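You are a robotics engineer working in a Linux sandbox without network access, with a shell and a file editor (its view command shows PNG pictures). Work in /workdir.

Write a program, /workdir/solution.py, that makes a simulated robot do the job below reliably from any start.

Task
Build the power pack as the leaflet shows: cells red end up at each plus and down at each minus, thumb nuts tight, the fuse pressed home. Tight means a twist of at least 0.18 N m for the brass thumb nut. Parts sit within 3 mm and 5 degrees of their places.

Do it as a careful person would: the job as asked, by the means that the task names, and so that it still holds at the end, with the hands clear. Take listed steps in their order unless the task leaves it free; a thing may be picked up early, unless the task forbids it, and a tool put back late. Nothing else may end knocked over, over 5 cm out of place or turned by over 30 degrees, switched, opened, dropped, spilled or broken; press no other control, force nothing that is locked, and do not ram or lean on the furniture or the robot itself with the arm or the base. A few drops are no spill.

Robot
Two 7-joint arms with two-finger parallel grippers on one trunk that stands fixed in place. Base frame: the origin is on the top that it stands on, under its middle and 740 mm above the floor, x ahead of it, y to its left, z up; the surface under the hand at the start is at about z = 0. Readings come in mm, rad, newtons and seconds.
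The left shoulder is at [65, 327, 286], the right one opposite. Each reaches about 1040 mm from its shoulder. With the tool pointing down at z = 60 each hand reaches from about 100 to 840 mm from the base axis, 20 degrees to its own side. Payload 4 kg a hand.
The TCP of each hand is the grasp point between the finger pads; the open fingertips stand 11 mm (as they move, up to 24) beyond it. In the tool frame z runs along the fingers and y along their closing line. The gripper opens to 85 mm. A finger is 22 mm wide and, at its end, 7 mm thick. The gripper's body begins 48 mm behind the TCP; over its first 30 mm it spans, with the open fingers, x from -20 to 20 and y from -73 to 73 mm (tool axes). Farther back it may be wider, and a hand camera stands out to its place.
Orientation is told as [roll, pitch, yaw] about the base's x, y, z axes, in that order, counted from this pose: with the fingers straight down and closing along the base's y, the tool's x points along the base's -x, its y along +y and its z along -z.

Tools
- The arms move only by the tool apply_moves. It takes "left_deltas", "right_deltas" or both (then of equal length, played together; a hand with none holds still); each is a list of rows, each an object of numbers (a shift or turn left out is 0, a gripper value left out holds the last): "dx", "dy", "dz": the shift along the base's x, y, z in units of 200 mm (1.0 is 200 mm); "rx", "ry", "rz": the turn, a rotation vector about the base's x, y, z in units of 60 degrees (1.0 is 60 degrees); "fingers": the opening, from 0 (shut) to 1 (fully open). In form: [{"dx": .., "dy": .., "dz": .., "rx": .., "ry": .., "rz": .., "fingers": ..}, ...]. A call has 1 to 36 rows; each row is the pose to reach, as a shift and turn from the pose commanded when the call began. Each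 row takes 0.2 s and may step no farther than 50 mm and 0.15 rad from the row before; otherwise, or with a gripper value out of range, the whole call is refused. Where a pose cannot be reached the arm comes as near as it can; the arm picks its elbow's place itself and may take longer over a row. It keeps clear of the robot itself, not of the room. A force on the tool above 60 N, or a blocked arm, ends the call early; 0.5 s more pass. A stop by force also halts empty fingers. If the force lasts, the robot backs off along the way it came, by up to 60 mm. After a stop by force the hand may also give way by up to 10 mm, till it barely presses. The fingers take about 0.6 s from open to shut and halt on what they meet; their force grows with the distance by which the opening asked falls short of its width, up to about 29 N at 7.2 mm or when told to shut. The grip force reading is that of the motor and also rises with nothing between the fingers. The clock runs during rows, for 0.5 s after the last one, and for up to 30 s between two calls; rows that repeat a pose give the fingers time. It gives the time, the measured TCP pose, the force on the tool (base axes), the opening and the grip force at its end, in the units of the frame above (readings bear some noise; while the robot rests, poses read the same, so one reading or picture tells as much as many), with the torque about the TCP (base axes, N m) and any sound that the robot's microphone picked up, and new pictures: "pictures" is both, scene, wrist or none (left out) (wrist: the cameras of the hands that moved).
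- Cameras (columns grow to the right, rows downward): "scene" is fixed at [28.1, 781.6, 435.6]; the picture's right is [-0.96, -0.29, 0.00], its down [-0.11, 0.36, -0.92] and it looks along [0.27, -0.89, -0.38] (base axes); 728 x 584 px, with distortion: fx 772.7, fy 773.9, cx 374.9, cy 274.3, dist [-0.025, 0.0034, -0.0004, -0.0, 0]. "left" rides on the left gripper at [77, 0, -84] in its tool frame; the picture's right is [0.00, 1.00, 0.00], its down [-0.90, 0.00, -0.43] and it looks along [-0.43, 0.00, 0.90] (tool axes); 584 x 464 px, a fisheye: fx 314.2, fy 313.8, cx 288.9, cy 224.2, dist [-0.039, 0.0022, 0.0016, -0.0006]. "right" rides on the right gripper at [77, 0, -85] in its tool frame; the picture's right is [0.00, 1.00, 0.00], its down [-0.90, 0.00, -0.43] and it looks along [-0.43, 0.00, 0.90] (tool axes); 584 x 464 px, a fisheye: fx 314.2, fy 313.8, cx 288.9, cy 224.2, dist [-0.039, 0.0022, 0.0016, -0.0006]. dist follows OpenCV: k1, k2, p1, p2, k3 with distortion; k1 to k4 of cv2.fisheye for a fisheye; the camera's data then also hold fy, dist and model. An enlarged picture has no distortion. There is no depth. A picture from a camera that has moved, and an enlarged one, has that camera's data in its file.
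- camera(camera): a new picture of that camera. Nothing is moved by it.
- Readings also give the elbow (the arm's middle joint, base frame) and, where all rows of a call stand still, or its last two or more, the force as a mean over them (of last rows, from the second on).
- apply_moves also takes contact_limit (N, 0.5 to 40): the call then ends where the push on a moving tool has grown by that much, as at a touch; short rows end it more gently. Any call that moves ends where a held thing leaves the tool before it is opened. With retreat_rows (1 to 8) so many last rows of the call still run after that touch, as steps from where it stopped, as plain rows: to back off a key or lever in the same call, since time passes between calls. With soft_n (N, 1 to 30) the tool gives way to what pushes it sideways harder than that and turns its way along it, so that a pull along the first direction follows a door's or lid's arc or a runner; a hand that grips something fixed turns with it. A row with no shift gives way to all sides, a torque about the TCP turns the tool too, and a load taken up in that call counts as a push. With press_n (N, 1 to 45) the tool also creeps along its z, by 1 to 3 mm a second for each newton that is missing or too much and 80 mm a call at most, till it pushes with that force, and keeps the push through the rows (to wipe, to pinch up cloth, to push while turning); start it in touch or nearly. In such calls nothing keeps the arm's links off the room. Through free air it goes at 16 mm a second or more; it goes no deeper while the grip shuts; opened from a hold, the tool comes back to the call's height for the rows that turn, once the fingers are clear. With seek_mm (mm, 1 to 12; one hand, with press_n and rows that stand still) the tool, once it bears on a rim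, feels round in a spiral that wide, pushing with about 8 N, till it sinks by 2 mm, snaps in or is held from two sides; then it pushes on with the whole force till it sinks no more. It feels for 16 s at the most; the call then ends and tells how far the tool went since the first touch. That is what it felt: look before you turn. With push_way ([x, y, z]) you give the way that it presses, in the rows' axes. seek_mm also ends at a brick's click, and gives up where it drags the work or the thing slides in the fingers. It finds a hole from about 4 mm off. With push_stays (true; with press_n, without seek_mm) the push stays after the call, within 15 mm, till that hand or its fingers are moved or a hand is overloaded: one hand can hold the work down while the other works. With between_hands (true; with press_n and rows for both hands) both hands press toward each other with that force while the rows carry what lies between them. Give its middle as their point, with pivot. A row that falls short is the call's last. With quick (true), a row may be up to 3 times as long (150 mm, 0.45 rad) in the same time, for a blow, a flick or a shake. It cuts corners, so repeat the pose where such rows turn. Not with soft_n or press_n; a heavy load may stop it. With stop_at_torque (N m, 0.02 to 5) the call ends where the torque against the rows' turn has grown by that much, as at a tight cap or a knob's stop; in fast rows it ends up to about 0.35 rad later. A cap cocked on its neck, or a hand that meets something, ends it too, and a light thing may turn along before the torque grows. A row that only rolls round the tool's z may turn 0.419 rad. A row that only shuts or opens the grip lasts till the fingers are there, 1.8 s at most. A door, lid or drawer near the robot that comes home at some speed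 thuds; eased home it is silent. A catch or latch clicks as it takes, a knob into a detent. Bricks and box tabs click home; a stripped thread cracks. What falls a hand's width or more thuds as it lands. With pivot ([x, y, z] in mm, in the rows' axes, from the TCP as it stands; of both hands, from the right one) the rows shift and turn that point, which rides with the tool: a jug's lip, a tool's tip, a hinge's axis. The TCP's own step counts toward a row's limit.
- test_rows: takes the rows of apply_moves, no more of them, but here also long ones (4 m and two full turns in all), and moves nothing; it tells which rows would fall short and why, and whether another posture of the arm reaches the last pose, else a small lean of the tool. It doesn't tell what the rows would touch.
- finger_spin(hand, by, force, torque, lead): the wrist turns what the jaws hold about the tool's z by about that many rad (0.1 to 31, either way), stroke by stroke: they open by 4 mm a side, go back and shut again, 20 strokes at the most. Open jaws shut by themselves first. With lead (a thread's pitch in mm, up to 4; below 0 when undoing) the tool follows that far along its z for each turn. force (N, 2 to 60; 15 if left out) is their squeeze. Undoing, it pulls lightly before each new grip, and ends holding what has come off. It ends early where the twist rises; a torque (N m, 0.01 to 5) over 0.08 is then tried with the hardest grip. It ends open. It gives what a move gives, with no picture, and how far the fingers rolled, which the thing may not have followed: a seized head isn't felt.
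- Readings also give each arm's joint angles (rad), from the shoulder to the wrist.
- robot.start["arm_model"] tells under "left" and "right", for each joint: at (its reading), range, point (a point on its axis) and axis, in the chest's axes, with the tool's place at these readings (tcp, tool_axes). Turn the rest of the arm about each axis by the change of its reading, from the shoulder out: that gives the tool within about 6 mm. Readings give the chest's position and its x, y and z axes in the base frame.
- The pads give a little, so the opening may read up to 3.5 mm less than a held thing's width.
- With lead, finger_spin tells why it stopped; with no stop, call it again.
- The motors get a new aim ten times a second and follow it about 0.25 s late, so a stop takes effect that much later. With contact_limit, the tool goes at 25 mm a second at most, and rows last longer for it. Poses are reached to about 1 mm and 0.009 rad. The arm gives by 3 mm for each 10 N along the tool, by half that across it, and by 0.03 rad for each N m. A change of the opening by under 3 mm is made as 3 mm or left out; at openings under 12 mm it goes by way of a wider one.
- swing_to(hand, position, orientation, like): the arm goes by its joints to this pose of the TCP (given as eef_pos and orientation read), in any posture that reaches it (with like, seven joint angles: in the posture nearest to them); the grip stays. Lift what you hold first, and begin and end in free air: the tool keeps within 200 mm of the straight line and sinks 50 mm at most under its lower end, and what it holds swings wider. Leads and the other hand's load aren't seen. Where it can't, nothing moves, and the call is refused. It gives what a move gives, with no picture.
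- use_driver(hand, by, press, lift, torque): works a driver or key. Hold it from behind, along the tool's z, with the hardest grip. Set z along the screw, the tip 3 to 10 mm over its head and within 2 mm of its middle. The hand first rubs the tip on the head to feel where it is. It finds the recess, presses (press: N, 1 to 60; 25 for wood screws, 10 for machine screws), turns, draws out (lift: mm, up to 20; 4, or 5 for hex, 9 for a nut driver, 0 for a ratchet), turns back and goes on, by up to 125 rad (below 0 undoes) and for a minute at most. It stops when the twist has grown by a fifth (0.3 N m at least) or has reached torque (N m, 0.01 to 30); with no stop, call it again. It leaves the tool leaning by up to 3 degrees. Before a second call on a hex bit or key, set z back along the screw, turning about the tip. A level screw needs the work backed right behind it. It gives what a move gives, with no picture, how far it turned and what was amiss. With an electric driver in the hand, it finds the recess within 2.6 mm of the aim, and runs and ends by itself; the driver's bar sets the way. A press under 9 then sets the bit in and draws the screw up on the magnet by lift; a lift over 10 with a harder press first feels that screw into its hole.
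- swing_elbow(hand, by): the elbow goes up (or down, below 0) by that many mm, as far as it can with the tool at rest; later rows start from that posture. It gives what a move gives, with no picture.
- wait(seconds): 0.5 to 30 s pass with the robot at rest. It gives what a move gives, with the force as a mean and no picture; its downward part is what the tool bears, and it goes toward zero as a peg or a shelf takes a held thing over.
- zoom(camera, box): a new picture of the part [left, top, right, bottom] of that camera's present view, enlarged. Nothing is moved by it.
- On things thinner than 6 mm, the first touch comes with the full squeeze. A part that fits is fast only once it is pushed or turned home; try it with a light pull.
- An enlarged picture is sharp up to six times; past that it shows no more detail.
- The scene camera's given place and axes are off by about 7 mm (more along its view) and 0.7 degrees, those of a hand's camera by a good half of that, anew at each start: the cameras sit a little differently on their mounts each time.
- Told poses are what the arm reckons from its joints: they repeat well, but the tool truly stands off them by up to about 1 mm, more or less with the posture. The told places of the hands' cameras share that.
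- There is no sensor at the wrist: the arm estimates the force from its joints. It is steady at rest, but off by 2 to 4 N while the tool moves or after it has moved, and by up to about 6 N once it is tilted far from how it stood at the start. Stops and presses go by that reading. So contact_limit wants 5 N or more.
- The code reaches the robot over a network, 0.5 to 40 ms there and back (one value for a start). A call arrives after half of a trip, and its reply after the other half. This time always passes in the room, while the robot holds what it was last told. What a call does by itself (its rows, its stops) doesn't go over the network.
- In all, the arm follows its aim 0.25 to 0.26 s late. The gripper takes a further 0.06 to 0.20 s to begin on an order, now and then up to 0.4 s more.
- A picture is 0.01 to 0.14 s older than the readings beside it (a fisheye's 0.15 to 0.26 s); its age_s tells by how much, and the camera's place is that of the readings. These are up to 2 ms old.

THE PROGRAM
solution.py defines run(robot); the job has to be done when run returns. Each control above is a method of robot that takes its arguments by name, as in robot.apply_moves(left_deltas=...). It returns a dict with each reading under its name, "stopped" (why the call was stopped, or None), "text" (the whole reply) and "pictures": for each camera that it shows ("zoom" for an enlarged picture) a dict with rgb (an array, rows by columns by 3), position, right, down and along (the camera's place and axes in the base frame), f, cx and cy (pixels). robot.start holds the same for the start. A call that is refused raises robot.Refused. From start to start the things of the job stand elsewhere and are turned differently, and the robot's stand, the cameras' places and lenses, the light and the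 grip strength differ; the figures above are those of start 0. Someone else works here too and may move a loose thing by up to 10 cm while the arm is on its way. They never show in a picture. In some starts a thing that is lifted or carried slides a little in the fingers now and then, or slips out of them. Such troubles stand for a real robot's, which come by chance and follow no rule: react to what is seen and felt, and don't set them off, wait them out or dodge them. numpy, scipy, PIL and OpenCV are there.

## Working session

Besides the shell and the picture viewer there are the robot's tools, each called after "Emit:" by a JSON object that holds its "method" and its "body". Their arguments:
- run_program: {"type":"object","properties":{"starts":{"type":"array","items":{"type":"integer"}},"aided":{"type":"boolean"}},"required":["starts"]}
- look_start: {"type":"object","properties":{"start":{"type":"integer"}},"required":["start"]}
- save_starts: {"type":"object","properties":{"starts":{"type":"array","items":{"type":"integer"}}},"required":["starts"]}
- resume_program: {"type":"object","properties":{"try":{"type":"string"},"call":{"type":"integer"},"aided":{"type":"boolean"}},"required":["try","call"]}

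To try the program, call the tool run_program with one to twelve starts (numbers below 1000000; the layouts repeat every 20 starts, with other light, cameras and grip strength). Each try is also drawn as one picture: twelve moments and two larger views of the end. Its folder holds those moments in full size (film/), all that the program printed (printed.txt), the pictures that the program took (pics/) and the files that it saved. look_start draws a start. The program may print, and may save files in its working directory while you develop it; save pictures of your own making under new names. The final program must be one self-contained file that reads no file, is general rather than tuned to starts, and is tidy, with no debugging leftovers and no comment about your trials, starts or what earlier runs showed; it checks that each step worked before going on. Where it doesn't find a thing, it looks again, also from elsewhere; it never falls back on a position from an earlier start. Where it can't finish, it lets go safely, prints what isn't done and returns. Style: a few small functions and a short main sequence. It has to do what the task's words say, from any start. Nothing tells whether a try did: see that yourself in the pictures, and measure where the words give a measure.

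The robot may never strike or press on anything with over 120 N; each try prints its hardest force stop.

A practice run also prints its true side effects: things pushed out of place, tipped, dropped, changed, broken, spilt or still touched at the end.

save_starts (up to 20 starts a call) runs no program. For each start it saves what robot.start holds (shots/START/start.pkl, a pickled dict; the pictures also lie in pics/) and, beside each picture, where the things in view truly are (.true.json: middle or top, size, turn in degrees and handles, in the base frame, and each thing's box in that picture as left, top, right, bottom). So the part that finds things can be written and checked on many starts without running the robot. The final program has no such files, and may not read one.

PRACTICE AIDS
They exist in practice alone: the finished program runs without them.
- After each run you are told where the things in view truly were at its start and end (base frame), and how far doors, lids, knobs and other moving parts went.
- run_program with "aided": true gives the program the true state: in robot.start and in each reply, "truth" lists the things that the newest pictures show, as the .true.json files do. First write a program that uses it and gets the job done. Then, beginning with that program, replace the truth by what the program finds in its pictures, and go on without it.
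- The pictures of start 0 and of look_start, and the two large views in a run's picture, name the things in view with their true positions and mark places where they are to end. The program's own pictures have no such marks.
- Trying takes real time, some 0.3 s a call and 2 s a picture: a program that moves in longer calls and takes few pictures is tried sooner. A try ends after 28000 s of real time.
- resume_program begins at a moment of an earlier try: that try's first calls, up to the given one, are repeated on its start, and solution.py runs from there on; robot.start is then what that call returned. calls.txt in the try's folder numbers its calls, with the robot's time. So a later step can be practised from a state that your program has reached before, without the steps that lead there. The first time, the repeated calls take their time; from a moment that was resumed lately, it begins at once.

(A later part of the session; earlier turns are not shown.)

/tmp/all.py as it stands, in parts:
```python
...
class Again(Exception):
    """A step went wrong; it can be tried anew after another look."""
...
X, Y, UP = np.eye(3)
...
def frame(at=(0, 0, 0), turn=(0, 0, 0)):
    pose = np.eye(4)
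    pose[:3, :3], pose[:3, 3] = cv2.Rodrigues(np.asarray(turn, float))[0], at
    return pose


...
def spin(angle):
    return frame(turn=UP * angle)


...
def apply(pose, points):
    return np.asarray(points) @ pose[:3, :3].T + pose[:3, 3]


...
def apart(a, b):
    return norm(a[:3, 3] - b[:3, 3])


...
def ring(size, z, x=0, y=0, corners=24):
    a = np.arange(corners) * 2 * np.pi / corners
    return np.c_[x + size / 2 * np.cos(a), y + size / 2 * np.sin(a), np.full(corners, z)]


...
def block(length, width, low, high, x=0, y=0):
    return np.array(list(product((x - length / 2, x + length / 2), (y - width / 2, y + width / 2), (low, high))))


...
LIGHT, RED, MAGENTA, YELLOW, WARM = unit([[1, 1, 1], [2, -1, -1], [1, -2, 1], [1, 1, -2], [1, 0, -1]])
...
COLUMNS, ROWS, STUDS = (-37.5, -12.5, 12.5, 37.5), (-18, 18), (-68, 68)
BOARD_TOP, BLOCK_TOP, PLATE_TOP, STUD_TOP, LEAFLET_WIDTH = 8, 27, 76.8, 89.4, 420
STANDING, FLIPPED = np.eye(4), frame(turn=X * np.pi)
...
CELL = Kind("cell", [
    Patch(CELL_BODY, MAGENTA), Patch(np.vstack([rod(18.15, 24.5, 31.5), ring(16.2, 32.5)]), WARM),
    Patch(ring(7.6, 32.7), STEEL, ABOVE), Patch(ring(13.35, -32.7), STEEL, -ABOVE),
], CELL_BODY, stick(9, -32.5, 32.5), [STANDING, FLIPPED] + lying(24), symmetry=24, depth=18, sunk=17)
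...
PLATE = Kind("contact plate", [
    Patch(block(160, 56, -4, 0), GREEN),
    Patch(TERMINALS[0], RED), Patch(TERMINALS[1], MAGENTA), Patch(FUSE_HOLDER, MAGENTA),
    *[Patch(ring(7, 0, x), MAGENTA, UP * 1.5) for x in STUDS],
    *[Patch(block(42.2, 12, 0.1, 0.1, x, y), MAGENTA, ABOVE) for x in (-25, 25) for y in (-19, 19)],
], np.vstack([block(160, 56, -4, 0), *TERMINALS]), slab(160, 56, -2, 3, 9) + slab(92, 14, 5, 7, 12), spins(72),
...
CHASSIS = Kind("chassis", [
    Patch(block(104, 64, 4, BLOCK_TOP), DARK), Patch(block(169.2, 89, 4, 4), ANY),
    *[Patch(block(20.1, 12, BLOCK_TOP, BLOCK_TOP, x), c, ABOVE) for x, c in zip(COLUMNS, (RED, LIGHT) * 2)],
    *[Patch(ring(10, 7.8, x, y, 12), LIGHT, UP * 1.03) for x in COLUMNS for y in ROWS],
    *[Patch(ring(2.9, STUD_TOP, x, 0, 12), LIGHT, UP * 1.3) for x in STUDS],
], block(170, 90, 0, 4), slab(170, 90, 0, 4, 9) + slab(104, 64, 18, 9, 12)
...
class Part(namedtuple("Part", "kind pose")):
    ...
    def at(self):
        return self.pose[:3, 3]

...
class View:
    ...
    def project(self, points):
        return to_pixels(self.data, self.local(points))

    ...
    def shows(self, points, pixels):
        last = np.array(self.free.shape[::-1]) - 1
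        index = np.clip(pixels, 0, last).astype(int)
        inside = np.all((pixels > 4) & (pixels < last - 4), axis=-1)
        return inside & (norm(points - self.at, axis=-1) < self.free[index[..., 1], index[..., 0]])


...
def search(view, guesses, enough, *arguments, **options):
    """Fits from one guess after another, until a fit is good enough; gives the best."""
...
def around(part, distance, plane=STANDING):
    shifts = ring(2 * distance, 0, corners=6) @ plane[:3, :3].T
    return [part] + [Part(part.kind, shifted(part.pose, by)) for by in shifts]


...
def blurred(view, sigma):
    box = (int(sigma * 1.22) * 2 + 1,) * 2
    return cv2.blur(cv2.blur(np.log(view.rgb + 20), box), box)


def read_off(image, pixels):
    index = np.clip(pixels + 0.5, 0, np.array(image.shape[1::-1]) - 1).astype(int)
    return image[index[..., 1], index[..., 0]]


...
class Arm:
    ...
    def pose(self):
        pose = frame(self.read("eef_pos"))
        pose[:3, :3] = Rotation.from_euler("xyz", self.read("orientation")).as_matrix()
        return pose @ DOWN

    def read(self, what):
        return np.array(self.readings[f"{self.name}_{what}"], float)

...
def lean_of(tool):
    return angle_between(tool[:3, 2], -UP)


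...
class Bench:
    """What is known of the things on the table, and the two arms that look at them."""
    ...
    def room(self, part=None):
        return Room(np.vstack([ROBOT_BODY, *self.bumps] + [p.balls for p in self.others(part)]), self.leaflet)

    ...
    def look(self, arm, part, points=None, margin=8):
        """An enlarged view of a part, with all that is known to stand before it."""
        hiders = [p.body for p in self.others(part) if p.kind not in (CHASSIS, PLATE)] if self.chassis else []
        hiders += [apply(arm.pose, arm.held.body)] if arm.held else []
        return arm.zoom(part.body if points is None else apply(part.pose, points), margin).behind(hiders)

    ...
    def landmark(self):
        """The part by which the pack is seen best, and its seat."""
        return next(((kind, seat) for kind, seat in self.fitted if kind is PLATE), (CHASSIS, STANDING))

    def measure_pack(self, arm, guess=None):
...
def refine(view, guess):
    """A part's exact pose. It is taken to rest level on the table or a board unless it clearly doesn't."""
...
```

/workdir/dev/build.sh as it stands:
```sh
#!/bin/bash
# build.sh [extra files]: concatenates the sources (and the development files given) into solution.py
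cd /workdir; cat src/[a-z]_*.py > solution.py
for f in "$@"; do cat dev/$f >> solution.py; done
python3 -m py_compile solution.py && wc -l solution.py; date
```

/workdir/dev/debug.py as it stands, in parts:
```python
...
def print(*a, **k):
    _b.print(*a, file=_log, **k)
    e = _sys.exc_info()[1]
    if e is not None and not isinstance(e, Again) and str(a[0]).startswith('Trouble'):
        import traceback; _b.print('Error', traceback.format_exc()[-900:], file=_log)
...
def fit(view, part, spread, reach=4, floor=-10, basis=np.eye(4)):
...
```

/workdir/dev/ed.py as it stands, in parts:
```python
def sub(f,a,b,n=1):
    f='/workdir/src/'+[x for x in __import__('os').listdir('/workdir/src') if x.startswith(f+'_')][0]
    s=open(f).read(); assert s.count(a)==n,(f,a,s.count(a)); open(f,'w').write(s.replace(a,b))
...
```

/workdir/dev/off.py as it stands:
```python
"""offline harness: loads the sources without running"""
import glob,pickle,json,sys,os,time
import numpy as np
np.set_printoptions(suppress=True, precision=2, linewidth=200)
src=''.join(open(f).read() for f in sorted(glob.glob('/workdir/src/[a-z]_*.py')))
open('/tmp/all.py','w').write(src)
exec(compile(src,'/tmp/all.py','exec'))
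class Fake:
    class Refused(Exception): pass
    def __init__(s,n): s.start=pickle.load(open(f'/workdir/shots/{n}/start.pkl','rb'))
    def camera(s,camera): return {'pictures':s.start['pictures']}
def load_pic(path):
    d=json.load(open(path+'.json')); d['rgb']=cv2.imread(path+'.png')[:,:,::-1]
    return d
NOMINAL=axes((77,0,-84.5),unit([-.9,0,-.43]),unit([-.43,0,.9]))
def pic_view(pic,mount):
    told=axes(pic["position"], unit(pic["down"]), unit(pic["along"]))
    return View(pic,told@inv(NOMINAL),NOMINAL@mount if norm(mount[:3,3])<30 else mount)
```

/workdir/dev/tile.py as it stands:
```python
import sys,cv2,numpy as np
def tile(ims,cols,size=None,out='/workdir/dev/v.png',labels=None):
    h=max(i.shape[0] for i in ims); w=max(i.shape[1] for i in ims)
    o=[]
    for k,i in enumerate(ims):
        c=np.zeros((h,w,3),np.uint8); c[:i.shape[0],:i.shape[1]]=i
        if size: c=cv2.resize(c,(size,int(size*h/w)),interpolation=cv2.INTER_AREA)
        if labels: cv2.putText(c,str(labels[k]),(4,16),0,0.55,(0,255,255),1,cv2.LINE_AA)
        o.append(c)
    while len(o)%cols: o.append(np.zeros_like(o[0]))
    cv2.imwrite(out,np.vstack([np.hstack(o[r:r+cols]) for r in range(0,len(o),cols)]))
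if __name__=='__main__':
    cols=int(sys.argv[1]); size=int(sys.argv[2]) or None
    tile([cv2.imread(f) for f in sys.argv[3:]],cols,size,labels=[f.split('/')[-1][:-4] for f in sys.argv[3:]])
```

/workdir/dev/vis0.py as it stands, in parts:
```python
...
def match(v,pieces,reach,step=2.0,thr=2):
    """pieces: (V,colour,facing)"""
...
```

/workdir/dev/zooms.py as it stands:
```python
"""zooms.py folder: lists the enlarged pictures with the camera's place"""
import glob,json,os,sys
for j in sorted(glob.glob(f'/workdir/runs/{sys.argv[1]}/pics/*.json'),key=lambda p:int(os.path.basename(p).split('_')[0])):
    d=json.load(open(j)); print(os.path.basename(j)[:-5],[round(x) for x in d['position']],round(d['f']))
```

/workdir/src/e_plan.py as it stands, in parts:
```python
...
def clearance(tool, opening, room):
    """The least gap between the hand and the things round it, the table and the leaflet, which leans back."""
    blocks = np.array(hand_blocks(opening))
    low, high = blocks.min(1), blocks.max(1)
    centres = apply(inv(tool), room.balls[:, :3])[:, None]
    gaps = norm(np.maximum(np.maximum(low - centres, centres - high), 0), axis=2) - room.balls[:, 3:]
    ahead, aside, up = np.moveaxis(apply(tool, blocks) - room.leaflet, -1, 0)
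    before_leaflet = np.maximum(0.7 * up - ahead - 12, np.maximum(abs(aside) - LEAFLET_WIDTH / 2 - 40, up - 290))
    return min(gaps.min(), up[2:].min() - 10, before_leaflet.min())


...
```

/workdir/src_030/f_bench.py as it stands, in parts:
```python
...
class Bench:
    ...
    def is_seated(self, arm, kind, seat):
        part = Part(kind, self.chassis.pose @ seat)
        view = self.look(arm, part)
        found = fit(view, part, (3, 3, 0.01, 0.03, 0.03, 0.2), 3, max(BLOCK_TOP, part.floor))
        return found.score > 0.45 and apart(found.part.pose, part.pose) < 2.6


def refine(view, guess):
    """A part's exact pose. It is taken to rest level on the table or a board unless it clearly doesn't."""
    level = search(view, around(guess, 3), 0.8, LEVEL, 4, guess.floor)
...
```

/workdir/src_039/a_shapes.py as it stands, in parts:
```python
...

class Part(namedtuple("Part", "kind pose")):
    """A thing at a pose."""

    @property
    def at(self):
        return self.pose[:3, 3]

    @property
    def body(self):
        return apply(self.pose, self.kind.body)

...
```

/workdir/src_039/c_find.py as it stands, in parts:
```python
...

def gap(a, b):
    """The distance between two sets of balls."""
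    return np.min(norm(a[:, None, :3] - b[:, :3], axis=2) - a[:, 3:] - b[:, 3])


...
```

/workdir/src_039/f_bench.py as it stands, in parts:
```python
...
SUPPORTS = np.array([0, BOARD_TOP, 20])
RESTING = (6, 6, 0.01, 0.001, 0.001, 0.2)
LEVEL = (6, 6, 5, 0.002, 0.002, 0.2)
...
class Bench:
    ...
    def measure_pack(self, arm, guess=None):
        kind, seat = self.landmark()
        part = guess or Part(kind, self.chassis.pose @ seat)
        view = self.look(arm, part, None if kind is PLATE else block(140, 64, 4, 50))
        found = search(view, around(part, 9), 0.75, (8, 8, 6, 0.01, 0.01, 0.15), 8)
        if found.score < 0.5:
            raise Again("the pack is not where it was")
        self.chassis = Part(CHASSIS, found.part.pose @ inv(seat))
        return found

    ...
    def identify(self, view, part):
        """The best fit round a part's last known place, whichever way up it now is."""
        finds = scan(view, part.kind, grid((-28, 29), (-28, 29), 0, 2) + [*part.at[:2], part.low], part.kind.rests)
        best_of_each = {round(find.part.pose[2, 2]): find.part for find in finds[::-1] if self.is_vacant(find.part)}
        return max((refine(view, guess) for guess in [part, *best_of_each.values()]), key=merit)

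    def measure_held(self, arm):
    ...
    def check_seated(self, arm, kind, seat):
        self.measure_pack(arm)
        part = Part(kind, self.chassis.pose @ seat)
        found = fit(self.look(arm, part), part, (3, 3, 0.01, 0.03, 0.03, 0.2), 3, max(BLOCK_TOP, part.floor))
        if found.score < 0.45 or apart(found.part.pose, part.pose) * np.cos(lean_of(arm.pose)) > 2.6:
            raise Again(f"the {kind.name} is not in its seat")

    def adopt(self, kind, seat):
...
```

View /workdir/dev/v.png

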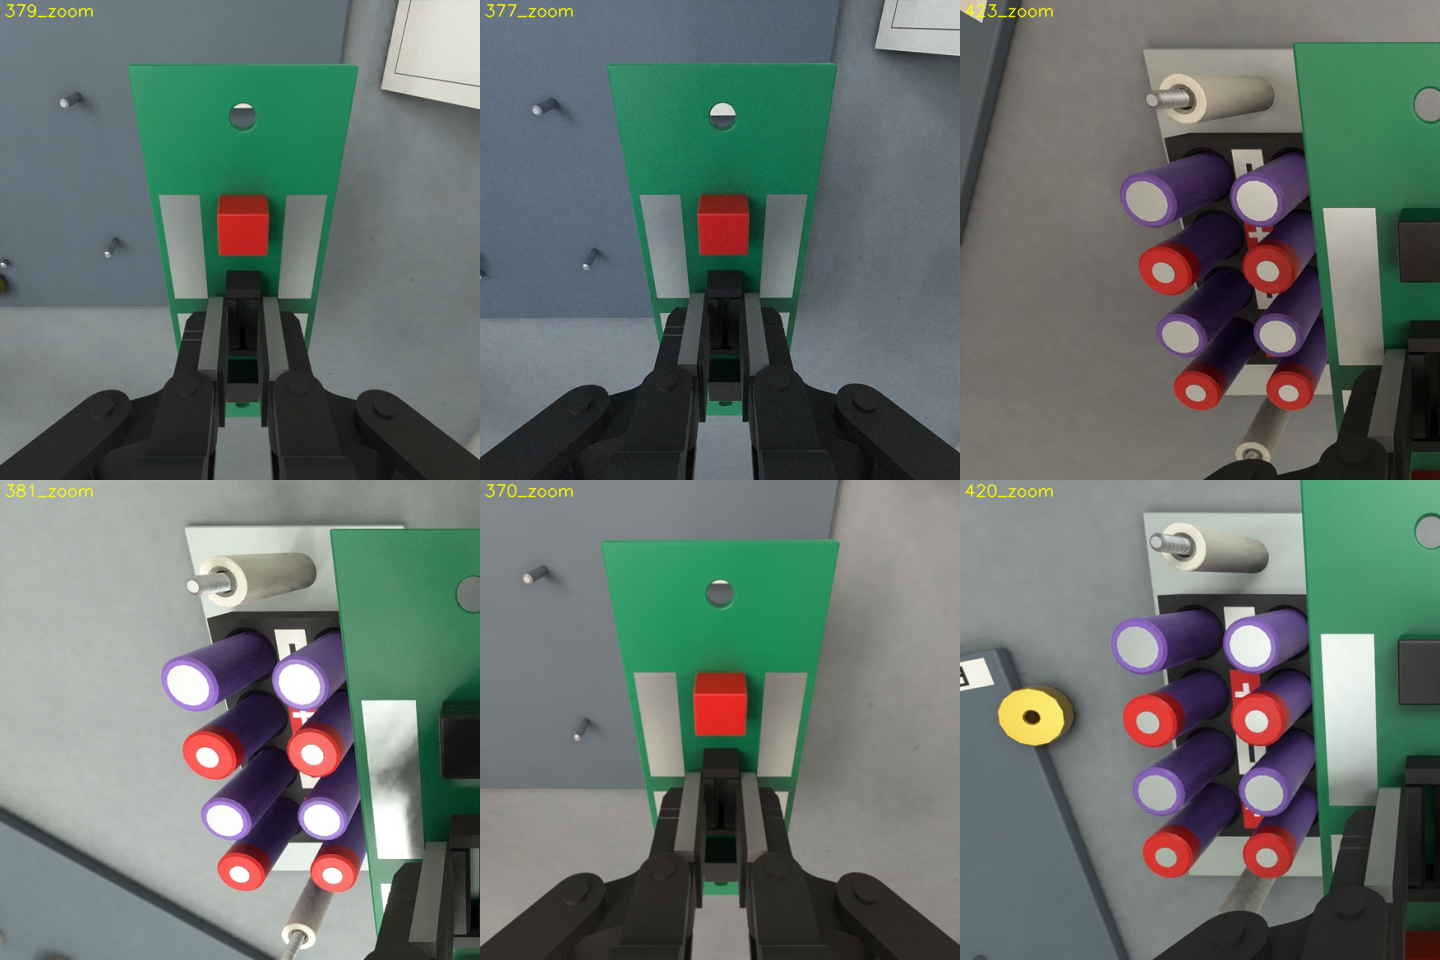

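```bash
cd /workdir; cat runs/039_start109/printed.txt | cut -c1-400; ls runs/039_start109; python3 dev/zooms.py 039_start109 | sed 's/_zoom/z/; s/_left/l/; s/_right/r/; s/, /,/g' | tail -n 75 | tr '\n' ';' | cut -c1-3200; grep -h "fit.* chassis" runs/038*/log.txt | sed 's/.* s=\([0-9.]*\).*/\1/' | sort | uniq -c | tr '\n' ' '
```

```text
Trouble: the left hand did not get there: stopped in row 5 (left hand): the held thing left the tool; the commanded pose is now the measured one.
Trouble: the left hand did not get there: stopped in row 2 (left hand): the arm was blocked (forearm on something outside); the commanded pose is now the measured one.
Trouble: no thumb nut is within reach.
Trouble: the thumb nut does not go in.
Trouble: the fingers did not close on the fuse.
calls.txt
film
film.png
pics
printed.txt
solution.py
404z [275,-184,229] 1511;411l [290,-75,355] 314;413z [290,-75,355] 880;416l [413,-20,355] 314;419l [412,294,355] 314;422l [308,185,355] 314;427r [416,21,354] 314;430r [415,-293,354] 314;433r [312,-184,354] 314;439z [262,-279,202] 1362;448z [232,-280,216] 1542;451z [293,64,220] 324;453z [293,64,220] 2049;455z [293,64,220] 1542;461z [292,64,212] 304;464z [292,64,212] 2033;467z [310,26,229] 381;546z [319,8,221] 314;548z [319,8,220] 2023;552z [284,-208,219] 1367;562z [299,-206,234] 1413;571z [387,-108,203] 1293;582l [290,-76,356] 314;584z [290,-76,356] 876;587l [362,32,355] 314;590l [301,326,356] 314;593l [304,176,356] 314;597r [364,-32,354] 314;600r [304,-324,355] 314;603r [306,-174,355] 314;609z [390,-113,206] 1257;618z [505,-40,234] 1436;627z [431,-49,202] 1292;639z [448,-42,233] 1413;651r [291,78,354] 314;653z [291,78,354] 775;656r [307,37,354] 314;659r [326,-280,354] 314;662r [203,-191,354] 314;669l [305,-35,355] 314;672l [323,281,355] 314;675l [202,192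,355] 314;680z [245,39,218] 1345;690z [194,106,264] 1509;693z [458,-32,151] 234;695z [458,-32,151] 1945;697z [458,-32,151] 1515;704r [292,78,354] 314;706z [292,78,354] 778;709z [459,-32,151] 233;711z [459,-32,151] 1945;713z [459,-32,151] 1513;720z [457,-31,145] 335;722z [457,-31,145] 1844;725z [424,102,229] 740;801z [428,97,222] 708;803z [428,97,222] 1999;807z [281,-420,101] 1205;823l [289,-76,355] 314;825z [289,-76,355] 881;828l [399,7,354] 314;831l [365,315,354] 314;834l [313,174,355] 314;838r [401,-7,355] 314;841r [368,-314,355] 314;844r [316,-173,355] 314;849z [256,-224,218] 1331;859z [256,-225,222] 1319;868z [381,-117,184] 1220;877z [419,-80,258] 1443;880z [378,-90,167] 332;882z [378,-90,166] 1448;918z [346,-41,255] 531;925z [347,-40,257] 541;928z [347,-40,257] 2042;
      1 0.09       1 0.10       1 0.13       1 0.14       1 0.28       2 0.29       1 0.30       2 0.31       4 0.32       1 0.33       1 0.34       1 0.35       2 0.37       2 0.38       1 0.41       3 0.43       1 0.51       4 0.53       3 0.54       1 0.70       3 0.72       3 0.74       4 0.75       1 0.76       1 0.77       1 0.80       2 0.81       1 0.82       2 0.83       3 0.84       6 0.85       3 0.86      12 0.87       9 0.88      10 0.89       8 0.90       7 0.91      10 0.92       6 0.93      16 0.94      26 0.95      35 0.96      53 0.97      67 0.98      83 0.99      23 1.00 
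```

```bash
cd /workdir; P=runs/039_start109/pics; python3 dev/tile.py 4 440 $P/552_zoom.png $P/562_zoom.png $P/571_zoom.png $P/584_zoom.png $P/609_zoom.png $P/618_zoom.png $P/627_zoom.png $P/639_zoom.png $P/651_right.png $P/656_right.png $P/680_zoom.png $P/693_zoom.png
```

```text
(no output)
```

View /workdir/dev/v.png

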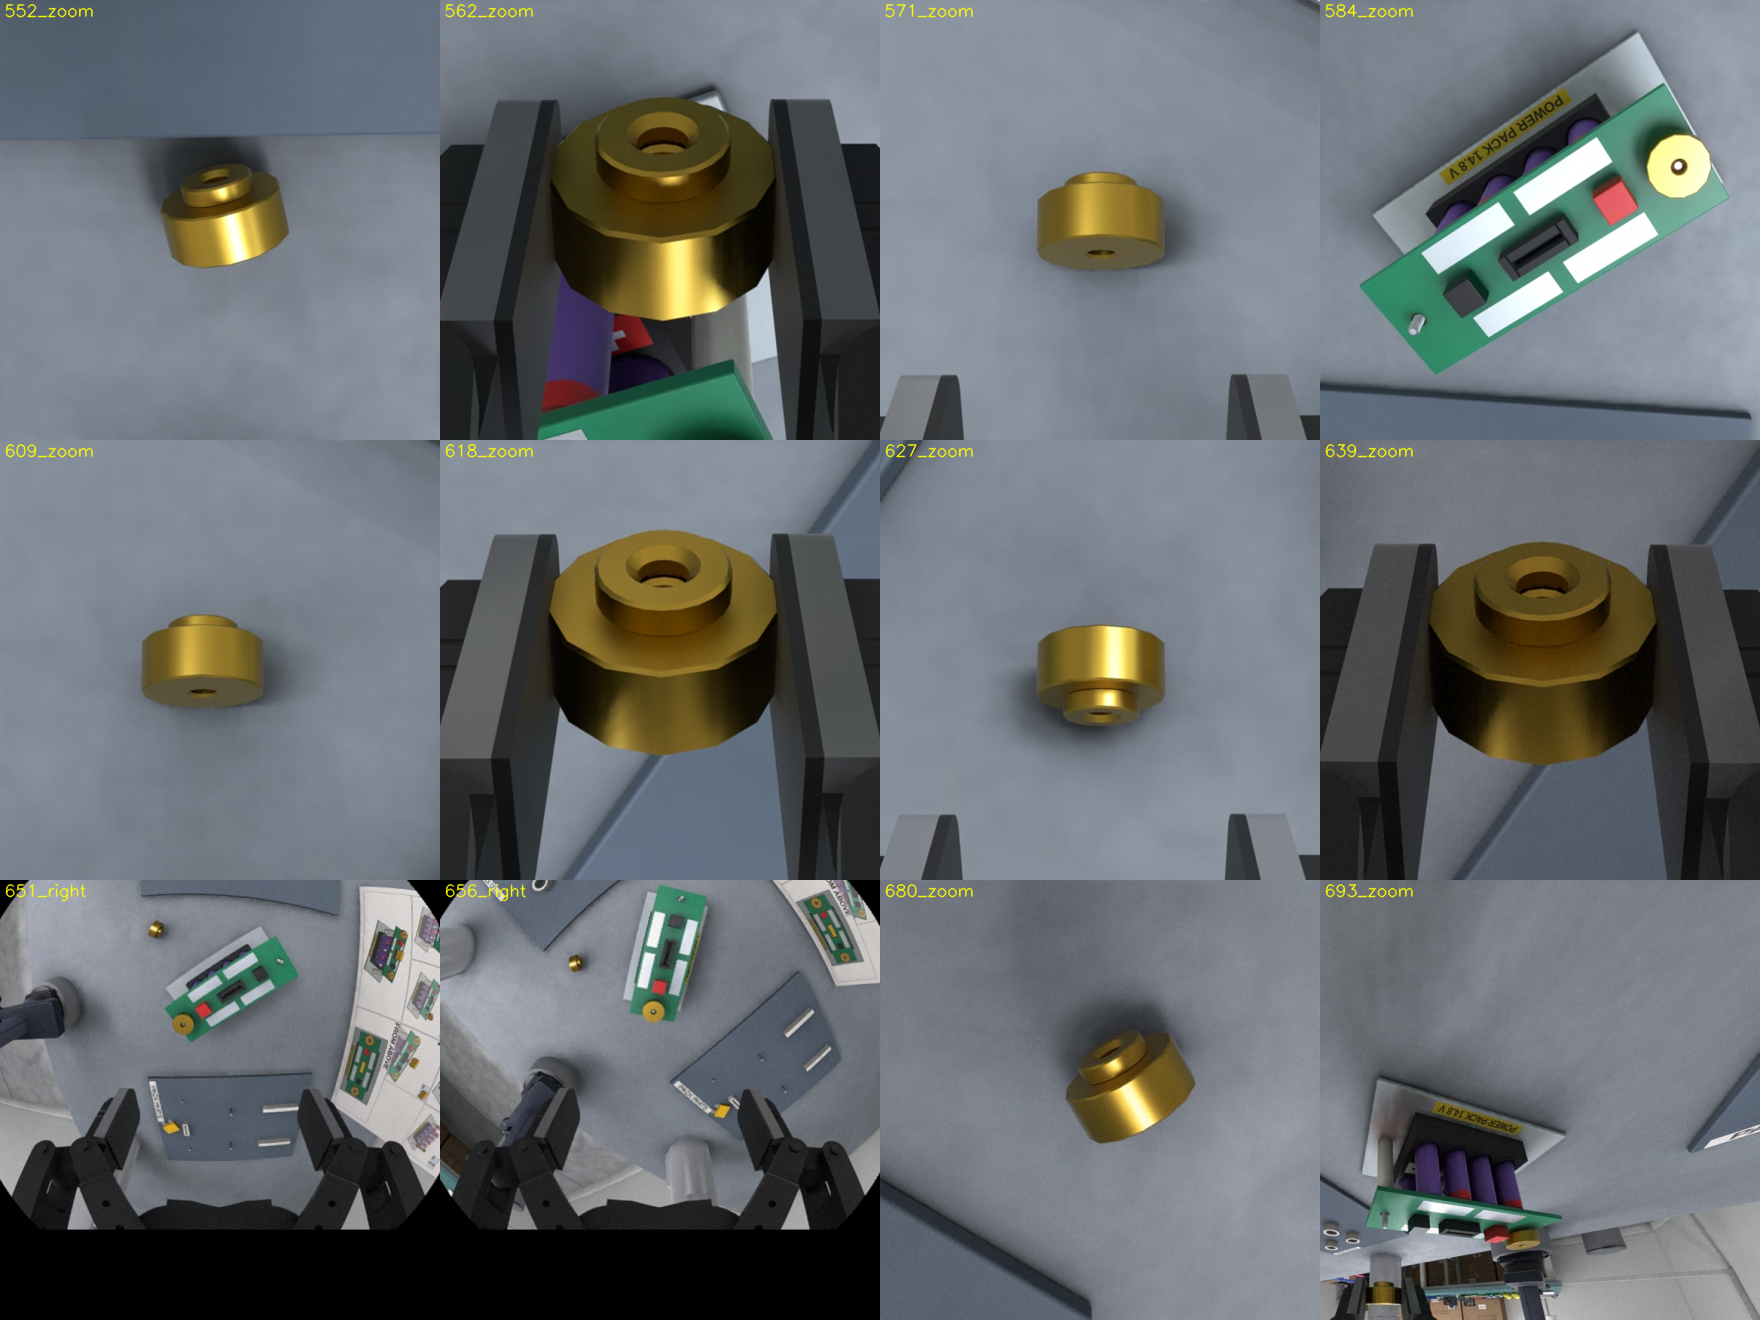

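```bash
cd /workdir; python3 - <<'E'
import glob,os
pics=sorted(int(os.path.basename(p).split('_')[0]) for p in glob.glob('runs/039_start109/pics/*.json')); pics=[p for p in pics if p]
calls=[l.split() for l in open('runs/039_start109/calls.txt')]
pc=[c for c in calls if c[3] in('zoom','camera')]
print(len(pics),len(pc))
m=dict(zip(pics,pc)); a,b=int(m[571][0]),int(m[582][0])
for c in calls[a-1:b]: print(*c)
E
ls runs/039_start109/film
```

```text
162 162
520 997.6 s zoom
521 999.0 s test_rows
522 1000.2 s apply_moves
523 1007.4 s apply_moves
524 1008.4 s apply_moves
525 1009.3 s apply_moves
526 1010.8 s apply_moves
527 1012.4 s apply_moves
528 1015.4 s apply_moves
529 1016.4 s wait
530 1016.4 s camera
00_0s.png
01_50s.png
02_89s.png
03_184s.png
04_293s.png
05_413s.png
06_638s.png
07_846s.png
08_1074s.png
09_1331s.png
10_1566s.png
11_1835s.png
```

```bash
cd /workdir; cat > solution.py <<'E'
def run(robot):
    print(robot.start["text"][:1500])
    robot.camera(camera="scene"); robot.camera(camera="left")
E
```

```text
(no output)
```

Emit:
{"method": "resume_program", "body": {"try": "039_start109", "call": 524}}

```text
start 109: the program ran to its end; ended at 1008 s after 2 calls; force stops 0; side effects: power pack leaflet is still touched; picture: runs/040_start109/film.png
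truly, at the start (base frame, mm): power pack chassis middle [304.0, 20.0, 45.0], turned 34.0 degrees; pack cell middle [262.0, 306.0, 41.0], turned -94.0 degrees; pack cell middle [257.0, 236.0, 41.0], turned -94.0 degrees; pack cell middle [312.0, 302.0, 41.0], turned -94.0 degrees; pack cell middle [307.0, 232.0, 41.0], turned -94.0 degrees; pack cell middle [362.0, 299.0, 41.0], turned -94.0 degrees; pack cell middle [357.0, 229.0, 41.0], turned -94.0 degrees; pack cell middle [412.0, 295.0, 41.0], turned -94.0 degrees; pack cell middle [460.0, 206.0, 41.0], turned 32.0 degrees; contact plate middle [408.0, -265.0, 28.0], turned -89.0 degrees; spacer tube middle [312.0, -217.0, 42.0], turned -89.0 degrees; spacer tube middle [314.0, -317.0, 42.0], turned -89.0 degrees; brass thumb nut middle [210.0, -223.0, 16.0], turned -61.0 degrees; brass thumb nut middle [196.0, -366.0, 16.0], turned 27.0 degrees; yellow fuse middle [190.0, -263.0, 13.0], turned 29.0 degrees; power pack leaflet middle [610.0, -10.0, 133.0], turned -90.0 degrees
truly, at the end (base frame, mm): power pack chassis middle [304.0, 18.0, 45.0], turned 34.0 degrees; pack cell middle [305.0, 40.0, 40.0], turned -89.0 degrees; pack cell middle [304.0, -3.0, 40.0], turned 2.0 degrees; pack cell middle [326.0, 54.0, 40.0], turned -86.0 degrees; pack cell middle [283.0, -18.0, 40.0], turned -102.0 degrees; pack cell middle [325.0, 10.0, 40.0], turned -104.0 degrees; pack cell middle [346.0, 24.0, 40.0], turned -137.0 degrees; pack cell middle [263.0, 12.0, 40.0], turned 60.0 degrees; contact plate middle [304.0, 18.0, 81.0], turned 34.0 degrees; spacer tube middle [361.0, 55.0, 38.0], turned -79.0 degrees; spacer tube middle [248.0, -19.0, 38.0], turned -120.0 degrees; brass thumb nut middle [442.0, -79.0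, 12.0], turned 120.0 degrees; brass thumb nut middle [248.0, -19.0, 84.0], turned -13.0 degrees; yellow fuse middle [190.0, -263.0, 13.0], turned 29.0 degrees; power pack leaflet middle [616.0, -11.0, 133.0], turned -90.0 degrees; pack parts board middle [313.0, -267.0, 14.0], turned -89.0 degrees
time: 1008.4
left_eef_pos: [484.1, -53.6, 77.4]
left_orientation: [-0.018, 0.711, 0.525]
left_force: [1.2, -0.4, -2.8]
left_moment: [-0.24, 0.38, 0.01]
left_grip_width: 37.6
left_gripper_force: 0.1
left_joint angles: [0.15, 1.285, -0.855, 0.915, 0.169, 1.435, 1.944]
left_elbow: [458.9, 277.1, 410.2]
right_eef_pos: [164.7, -599.9, 330.0]
right_orientation: [0.0, 0.004, 1.899]
right_force: [-3.8, 1.9, 2.4]
right_moment: [-0.36, -0.34, -0.13]
right_grip_width: 26.9
right_gripper_force: 0.1
right_joint angles: [-1.031, -0.049, 0.166, 1.833, 0.009, 1.354, -0.047]
right_elbow: [45.1, -316.0, 706.0]
left joints allow a turn about the tool's z of: [1.396, -5.585]
the left forearm leant on something, up to 22 N
chest position: [-0.1, -0.0, 285.8]
chest axes: [[1.0, 0.0, 0.0], [0.0, 1.0, 0.0], [0.0, 0.0, 1.0]]
stops so far: 1
stopped in row 2 (left hand): the arm was blocked (forearm on something outside); the commanded pose is now the measured one
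```

```bash
cd /workdir; cat dev/ed.py; cat > /tmp/e.py <<'E'
exec(open('/workdir/dev/ed.py').read())
sub('e','''    ahead, aside, up = np.moveaxis(apply(tool, blocks) - room.leaflet, -1, 0)
    before_leaflet = np.maximum(0.7 * up - ahead - 12, np.maximum(abs(aside) - LEAFLET_WIDTH / 2 - 40, up - 290))
    return min(gaps.min(), up[2:].min() - 10, before_leaflet.min())
''','''    edges = np.linspace(blocks[:, ::2], blocks[:, 1::2], 12, axis=1)
    ahead, aside, up = np.moveaxis(apply(tool, edges) - room.leaflet, -1, 0)
    before_leaflet = np.maximum(0.7 * up - ahead - 12, np.maximum(abs(aside) - LEAFLET_WIDTH / 2 - 40, up - 310))
    return min(gaps.min(), up[2:].min() - 10, before_leaflet.min())
''')
sub('a','''

class Part(''','''
# Parts that look much the same end for end: points at which they are red, and the turn that swaps their ends.
RED_MARKS = {
    CELL: (ring(12, 30), FLIPPED), PLATE: (ring(8, 10, -39), spin(np.pi)),
    CHASSIS: (np.vstack([block(13, 8, BLOCK_TOP, BLOCK_TOP, x) for x in COLUMNS[::2]]), spin(np.pi)),
}


class Part(''')
sub('c','''def gap(a, b):''','''def way_round(view, part):
    """Of a part and its look-alike, turned end for end, the one that is red where the picture is."""
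    if part.kind not in RED_MARKS:
        return part
    marks, turn = RED_MARKS[part.kind]
    twins = part, Part(part.kind, part.pose @ turn)
    nearer, farther = sorted(twins, key=lambda twin: norm(apply(twin.pose, marks) - view.at))
    points = apply(nearer.pose, marks)
    pixels = view.project(points)
    redness = read_off(blurred(view, 1), pixels[view.shows(points, pixels)]) @ RED
    if len(redness) < len(marks) / 3:
        return part
    return nearer if np.median(redness) > 0.3 else farther


def gap(a, b):''')
sub('f','''RESTING = (6,''','''MOVED = (8, 8, 6, 0.01, 0.01, 0.15)
RESTING = (6,''')
sub('f','''        kind, seat = self.landmark()
        part = guess or Part(kind, self.chassis.pose @ seat)
        view = self.look(arm, part, None if kind is PLATE else block(140, 64, 4, 50))
        found = search(view, around(part, 9), 0.75, (8, 8, 6, 0.01, 0.01, 0.15), 8)
        if found.score < 0.5:
            raise Again("the pack is not where it was")
''','''        """Measures the pack from close by. Its wells repeat, so a fit one column along is tried as well."""
        kind, seat = self.landmark()
        part = guess or Part(kind, self.chassis.pose @ seat)
        view = self.look(arm, part, None if kind is PLATE else block(140, 64, 4, 50))
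        found = search(view, around(part, 9), 0.75, MOVED, 8)
        found = search(view, [Part(kind, found.part.pose @ frame(X * x)) for x in (0, -25, 25)], 0.9, MOVED, 4)
        if not self.fitted:
            found = fit(view, way_round(view, found.part), MOVED, 2)
        if found.score < 0.5:
            raise Again("the pack is not where it was")
''')
sub('f','''        return max((refine(view, guess) for guess in [part, *best_of_each.values()]), key=merit)
''','''        found = max((refine(view, guess) for guess in [part, *best_of_each.values()]), key=merit)
        righted = way_round(view, found.part)
        return found if righted is found.part else refine(view, righted)
''')
sub('f','''        found = fit(self.look(arm, part), part, (3, 3, 0.01, 0.03, 0.03, 0.2), 3, max(BLOCK_TOP, part.floor))
        if found.score < 0.45 or apart(found.part.pose, part.pose) * np.cos(lean_of(arm.pose)) > 2.6:
            raise Again(f"the {kind.name} is not in its seat")
''','''        view = self.look(arm, part)
        found = fit(view, part, (3, 3, 0.01, 0.03, 0.03, 0.2), 3, max(BLOCK_TOP, part.floor))
        if found.score < 0.45 or apart(found.part.pose, part.pose) * np.cos(lean_of(arm.pose)) > 2.6:
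            raise Again(f"the {kind.name} is not in its seat")
        if way_round(view, found.part) is not found.part:
            raise Again(f"the {kind.name} is the wrong way round")
''')
E
python3 /tmp/e.py; cat >> dev/debug.py <<'E'
_way_round = way_round
def way_round(view, part):
    r = _way_round(view, part)
    if part.kind in RED_MARKS:
        marks, turn = RED_MARKS[part.kind]
        n = min((part.pose, part.pose @ turn), key=lambda p: norm(apply(p, marks) - view.at)); pts = apply(n, marks); px = view.project(pts)
        red = read_off(blurred(view, 1), px[view.shows(pts, px)]) @ RED
        print('  RED', part.kind.name, f'{np.median(red) if len(red) else np.nan:.2f} n{len(red)}', 'kept' if r is part else 'TURNED')
    return r
E
dev/build.sh debug.py
```

```text
def sub(f,a,b,n=1):
    f='/workdir/src/'+[x for x in __import__('os').listdir('/workdir/src') if x.startswith(f+'_')][0]
    s=open(f).read(); assert s.count(a)==n,(f,a,s.count(a)); open(f,'w').write(s.replace(a,b))
def between(f,a,b,new):
    """replaces from the start of a up to the start of b"""
    f='/workdir/src/'+[x for x in __import__('os').listdir('/workdir/src') if x.startswith(f+'_')][0]
    s=open(f).read(); assert s.count(a)==1,(a,s.count(a)); i=s.index(a); j=s.index(b,i+1) if b else len(s)
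    open(f,'w').write(s[:i]+new+s[j:])
1513 solution.py
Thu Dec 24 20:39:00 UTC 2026
```

```bash
cd /workdir; cat > /tmp/e.py <<'E'
exec(open('/workdir/dev/ed.py').read())
sub('f','''        found = search(view, [Part(kind, found.part.pose @ frame(X * x)) for x in (0, -25, 25)], 0.9, MOVED, 4)
''','''        if found.score < 0.88:
            along = search(view, [Part(kind, found.part.pose @ frame(X * x)) for x in (-25, 25)], 0.88, MOVED, 4)
            found = along if along.score > found.score + 0.08 else found
''')
E
python3 /tmp/e.py; dev/build.sh debug.py; cat > dev/t105.py <<'E'
exec(open('/workdir/dev/off.py').read())
P='/workdir/runs/039_start105/pics/'
def yaw(p): return round(np.degrees(np.arctan2(p.pose[1,0],p.pose[0,0])))
b=Bench.__new__(Bench); b.fitted=[]
c=frame((329,-46,0),UP*np.radians(77))
for z in (12,19,45,95):
    vz=pic_view(load_pic(P+f'{z:03d}_zoom'),np.eye(4)); b.look=lambda *a: vz
    for x in (-25,0,25):
      for t in (0,np.pi):
        g=b.measure_pack(None,Part(CHASSIS,c@frame(X*x,UP*t))); print(z,x,round(t),g.part.at.round(),yaw(g.part),round(g.score,2),end=' | ')
    print()
E
python3 dev/t105.py
```

```text
1515 solution.py
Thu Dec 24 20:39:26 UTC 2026
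12 -25 0 [329. -46.  -1.] 77 0.99 | 12 -25 3 [329. -46.  -1.] 77 0.99 | 12 0 0 [329. -46.  -1.] 77 0.99 | 12 0 3 [329. -46.  -1.] 77 0.99 | 12 25 0 [329. -46.  -1.] 77 0.99 | 12 25 3 [329. -46.  -1.] 77 0.99 | 
19 -25 0 [328. -46.  -2.] 77 0.97 | 19 -25 3 [328. -46.  -2.] 77 0.97 | 19 0 0 [328. -46.  -2.] 77 0.97 | 19 0 3 [328. -46.  -2.] 77 0.97 | 19 25 0 [327. -51.  -2.] -103 0.57 | 19 25 3 [328. -46.  -2.] 77 0.97 | 
45 -25 0 [329. -47.  -1.] 77 0.81 | 45 -25 3 [324. -73.  -1.] -102 0.7 | 45 0 0 [329. -47.  -1.] 77 0.81 | 45 0 3 [329. -47.  -1.] 77 0.81 | 45 25 0 [328. -53.  -2.] -103 0.53 | 45 25 3 [329. -47.  -1.] 77 0.81 | 
95 -25 0 [328. -46.  -1.] 77 0.97 | 95 -25 3 [328. -46.  -1.] 77 0.97 | 95 0 0 [328. -46.  -1.] 77 0.97 | 95 0 3 [328. -46.  -1.] 77 0.97 | 95 25 0 [328. -46.  -1.] 77 0.97 | 95 25 3 [328. -46.  -1.] 77 0.97 | 
```

```bash
cd /workdir; python3 - <<'E'
import glob,re,collections
for kind in ('chassis','contact plate'):
    res=[]
    for f in glob.glob('runs/03[5-8]*/log.txt'):
        grp=[]; step=0
        L=open(f).read().split('\n')
        for i,l in enumerate(L+['']):
            if l.startswith('STEP'): step=int(l.split()[1])
            m=re.match(r'  fit(\d+) '+kind+r' s=([\d.]+)',l)
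            if m: grp.append((float(m[2]),int(m[1])))
            elif grp:
                if (kind=='chassis' or step>11): res.append((max(grp),len(grp),f.split('/')[1],step,l[:40]))
                grp=[]
    res.sort(); print(kind,len(res))
    for r in res[:22]: print(' ',r)
E
```

```text
chassis 778
  ((0.45, 41), 7, '037_start54', 0, '  CAMERA off [ 1.51 -0.3  -0.38] [-0.9  ')
  ((0.48, 22), 7, '037_start54', 0, '  #19 35.3 l apply n12  p[259.4 -76.8 19')
  ((0.55, 20), 7, '037_start54', 0, '  MOUNT [-2.72  1.18 -0.35] [0.83 2.97 4')
  ((0.56, 29), 7, '037_start42', 0, '  MOUNT [0.66 2.97 7.58] [-4.31 -2.99 -1')
  ((0.57, 25), 7, '037_start42', 0, '  MOUNT [0.46 3.2  7.4 ] [-3.41 -2.01 -1')
  ((0.57, 41), 7, '037_start42', 0, '  #28 53.2 r apply n12  p[311.6 -16.8 18')
  ((0.58, 11), 7, '037_start54', 0, '  MOUNT [-0.01  0.11 -0.5 ] [5.81 2.42 1')
  ((0.58, 12), 7, '037_start42', 0, '  MOUNT [ 0.01 -0.95  5.74] [-3.51 -2.38')
  ((0.58, 16), 7, '037_start42', 0, '  MOUNT [0.9  2.92 7.31] [-4.39 -3.87 -2')
  ((0.59, 1), 7, '037_start42', 0, '  #10 22.5 l apply n14  p[298.8  -7.5 18')
  ((0.59, 3), 7, '037_start54', 0, '  #10 21.9 l apply n13  p[322.2 -40.  18')
  ((0.61, 31), 7, '037_start54', 0, '  MOUNT [-2.51  1.44 -0.13] [1.96 2.15 3')
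  ((0.68, 243), 7, '037_start57', 4, '  CAMERA off [ 2.35 -0.9  -1.2 ] [ 1.08 ')
  ((0.7, 481), 7, '037_start42', 10, '  CAMERA off [1.2  1.88 1.26] [-1.47 -1.')
  ((0.71, 231), 7, '037_start57', 4, '  CAMERA off [ 2.28 -0.82 -0.95] [ 1.64 ')
  ((0.72, 323), 7, '038_start64', 4, '  fit324 cell s=0.92 at[202.79 -54.95  4')
  ((0.74, 280), 7, '038_start57', 4, '  fit282 cell s=0.76 at[259.5  101.76  4')
  ((0.75, 226), 7, '038_start69', 4, '  fit228 cell s=0.75 at[303.86  44.32  4')
  ((0.76, 266), 1, '038_start57', 4, '  fit267 cell s=0.66 at[257.11 101.02 15')
  ((0.77, 212), 1, '038_start69', 4, '  fit213 cell s=0.66 at[303.83  41.51 15')
  ((0.79, 327), 1, '037_start42', 7, '  CAMERA off [ 1.65 -1.69 -1.26] [-0.87 ')
  ((0.79, 364), 1, '037_start42', 8, '  CAMERA off [ 1.58 -1.65 -1.48] [-0.37 ')
contact plate 307
  ((0.63, 588), 7, '038_start48', 14, '  fit589 fuse s=0.45 at[366.47 -24.17 14')
  ((0.64, 570), 7, '038_start42', 14, '  fit571 fuse s=0.68 at[269.85 -73.15 14')
  ((0.64, 632), 7, '038_start70', 14, '  fit633 fuse s=0.87 at[219.06 -17.79 14')
  ((0.65, 48), 7, '036_start50', 14, '  fit49 fuse s=0.47 at[217.81 -23.69 139')
  ((0.65, 515), 7, '037_start52', 14, '  CAMERA off [ 1.38 -1.44 -1.83] [-0.75 ')
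  ((0.66, 544), 7, '038_start67', 14, '  fit545 fuse s=0.62 at[227.8  -95.91 14')
  ((0.66, 697), 7, '037_start48', 14, '  fit698 fuse s=0.43 at[365.42 -23.67 14')
  ((0.67, 776), 7, '037_start48', 14, '  CAMERA off [-0.07 -0.13 -0.36] [-1.61 ')
  ((0.67, 804), 7, '037_start48', 14, '  CAMERA off [-0.47 -0.16  0.02] [-0.58 ')
  ((0.67, 934), 7, '037_start48', 14, '  fit935 fuse s=0.44 at[366.72 -24.34 14')
  ((0.68, 855), 7, '037_start48', 14, '  fit856 fuse s=0.42 at[366.41 -24.87 14')
  ((0.68, 883), 7, '037_start48', 14, '  CAMERA off [-0.25 -0.24  0.1 ] [-0.92 ')
  ((0.69, 535), 7, '037_start78', 14, '  CAMERA off [0.47 1.94 2.17] [0.88 1.15')
  ((0.69, 650), 7, '038_start69', 14, '  fit651 fuse s=0.76 at[306.65  21.37 13')
  ((0.7, 571), 7, '037_start54', 14, '  CAMERA off [-1.28 -0.18 -1.1 ] [-1.05 ')
  ((0.7, 725), 7, '037_start48', 14, '  CAMERA off [ 0.14 -0.39 -0.05] [-0.6  ')
  ((0.7, 759), 7, '038_start59', 14, '  fit760 fuse s=0.69 at[314.33 -45.11 13')
  ((0.7, 850), 7, '037_start59', 14, '  CAMERA off [0.24 0.6  1.27] [ 0.08 -1.')
  ((0.7, 878), 7, '037_start59', 14, '  CAMERA off [0.44 0.76 1.  ] [ 0.64 -1.')
  ((0.7, 927), 7, '037_start59', 14, '  CAMERA off [0.9  0.47 1.18] [ 0.37 -1.')
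  ((0.71, 513), 7, '037_start51', 14, '  CAMERA off [-2.83 -0.19  0.72] [-2.72 ')
  ((0.72, 685), 7, '037_start57', 14, '  CAMERA off [-0.98 -0.69 -0.84] [ 2.43 ')
```

```bash
cd /workdir; for d in 037_start42 037_start54; do grep -n "fit.* chassis\|Trouble\|STEP 1 " runs/$d/log.txt | awk '/STEP 1 /{exit}1' | sed 's/ z\[.*//' | awk 'NR<=4 || /Trouble/ || /s=0.[89]/' | head -12 | cut -c1-130; done; python3 dev/tile.py 3 480 runs/037_start42/fit001.jpg runs/037_start54/fit003.jpg runs/038_start64/fit323.jpg
```

```text
8:  fit1 chassis s=0.59 at[289.15 -63.84   5.55] d[0.58 1.16 5.55] turn[-0.1  0.2 -0.4]
9:  fit2 chassis s=0.20 at[298.34 -68.67   8.17] d[ 0.77 -3.67  8.17] turn[ 1.   0.1 -0.6]
10:  fit3 chassis s=0.51 at[291.17 -61.83   5.53] d[-1.9  -4.63  5.53] turn[-0.2  0.3 -0.4]
11:  fit4 chassis s=0.22 at[281.61 -57.22 -10.43] d[ -2.46  -0.01 -10.43] turn[ 0.   0.1 -0.4]
73:  fit48 chassis s=0.90 at[276.87 -81.6   -7.87] d[-0.76 -8.12 -2.24] turn[-0.2 -0.6 -0.1]
81:  fit53 chassis s=0.82 at[265.52 -77.79  -0.09] d[-2.35  3.81  7.77] turn[ 1.   1.1 -0. ]
85:  fit54 chassis s=0.88 at[269.11 -74.56  -0.07] d[3.59 3.23 0.02] turn[-0.4 -0.1  0.1]
89:  fit55 chassis s=0.87 at[268.95 -74.62   0.07] d[-0.16 -0.05  0.15] turn[-0.1 -0.  -0.2]
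8:  fit1 chassis s=0.59 at[313.07 -95.44  -0.92] d[-1.22  1.71 -0.92] turn[ 0.  -0.1  0.2]
9:  fit2 chassis s=0.47 at[324.3  -94.41  -0.92] d[ 1.01  2.73 -0.92] turn[ 0.  -0.3  0.2]
10:  fit3 chassis s=0.59 at[313.07 -95.44  -0.92] d[-5.72 -6.09 -0.92] turn[ 0.  -0.1  0.2]
11:  fit4 chassis s=0.18 at[312.54 -87.3   -4.25] d[ 2.76  2.05 -4.25] turn[0.  0.1 0.2]
65:  fit43 chassis s=0.88 at[335.79 -93.27   0.39] d[ 2.22 -2.55  0.39] turn[-0.1  0.3 -0.1]
68:  fit44 chassis s=0.98 at[335.64 -98.26   0.15] d[-0.15 -4.99 -0.24] turn[-0.3 -0.3 -0. ]
72:  fit45 chassis s=0.88 at[337.25 -92.33   0.23] d[1.61 5.93 0.08] turn[ 0.2 -0.   0. ]
76:  fit46 chassis s=0.97 at[339.11 -95.65  -0.35] d[ 1.85 -3.33 -0.58] turn[ 0.2  0.4 -0. ]
80:  fit47 chassis s=0.99 at[339.11 -96.1   -0.16] d[-0.   -0.45  0.19] turn[-0.2 -0.1 -0.1]
```

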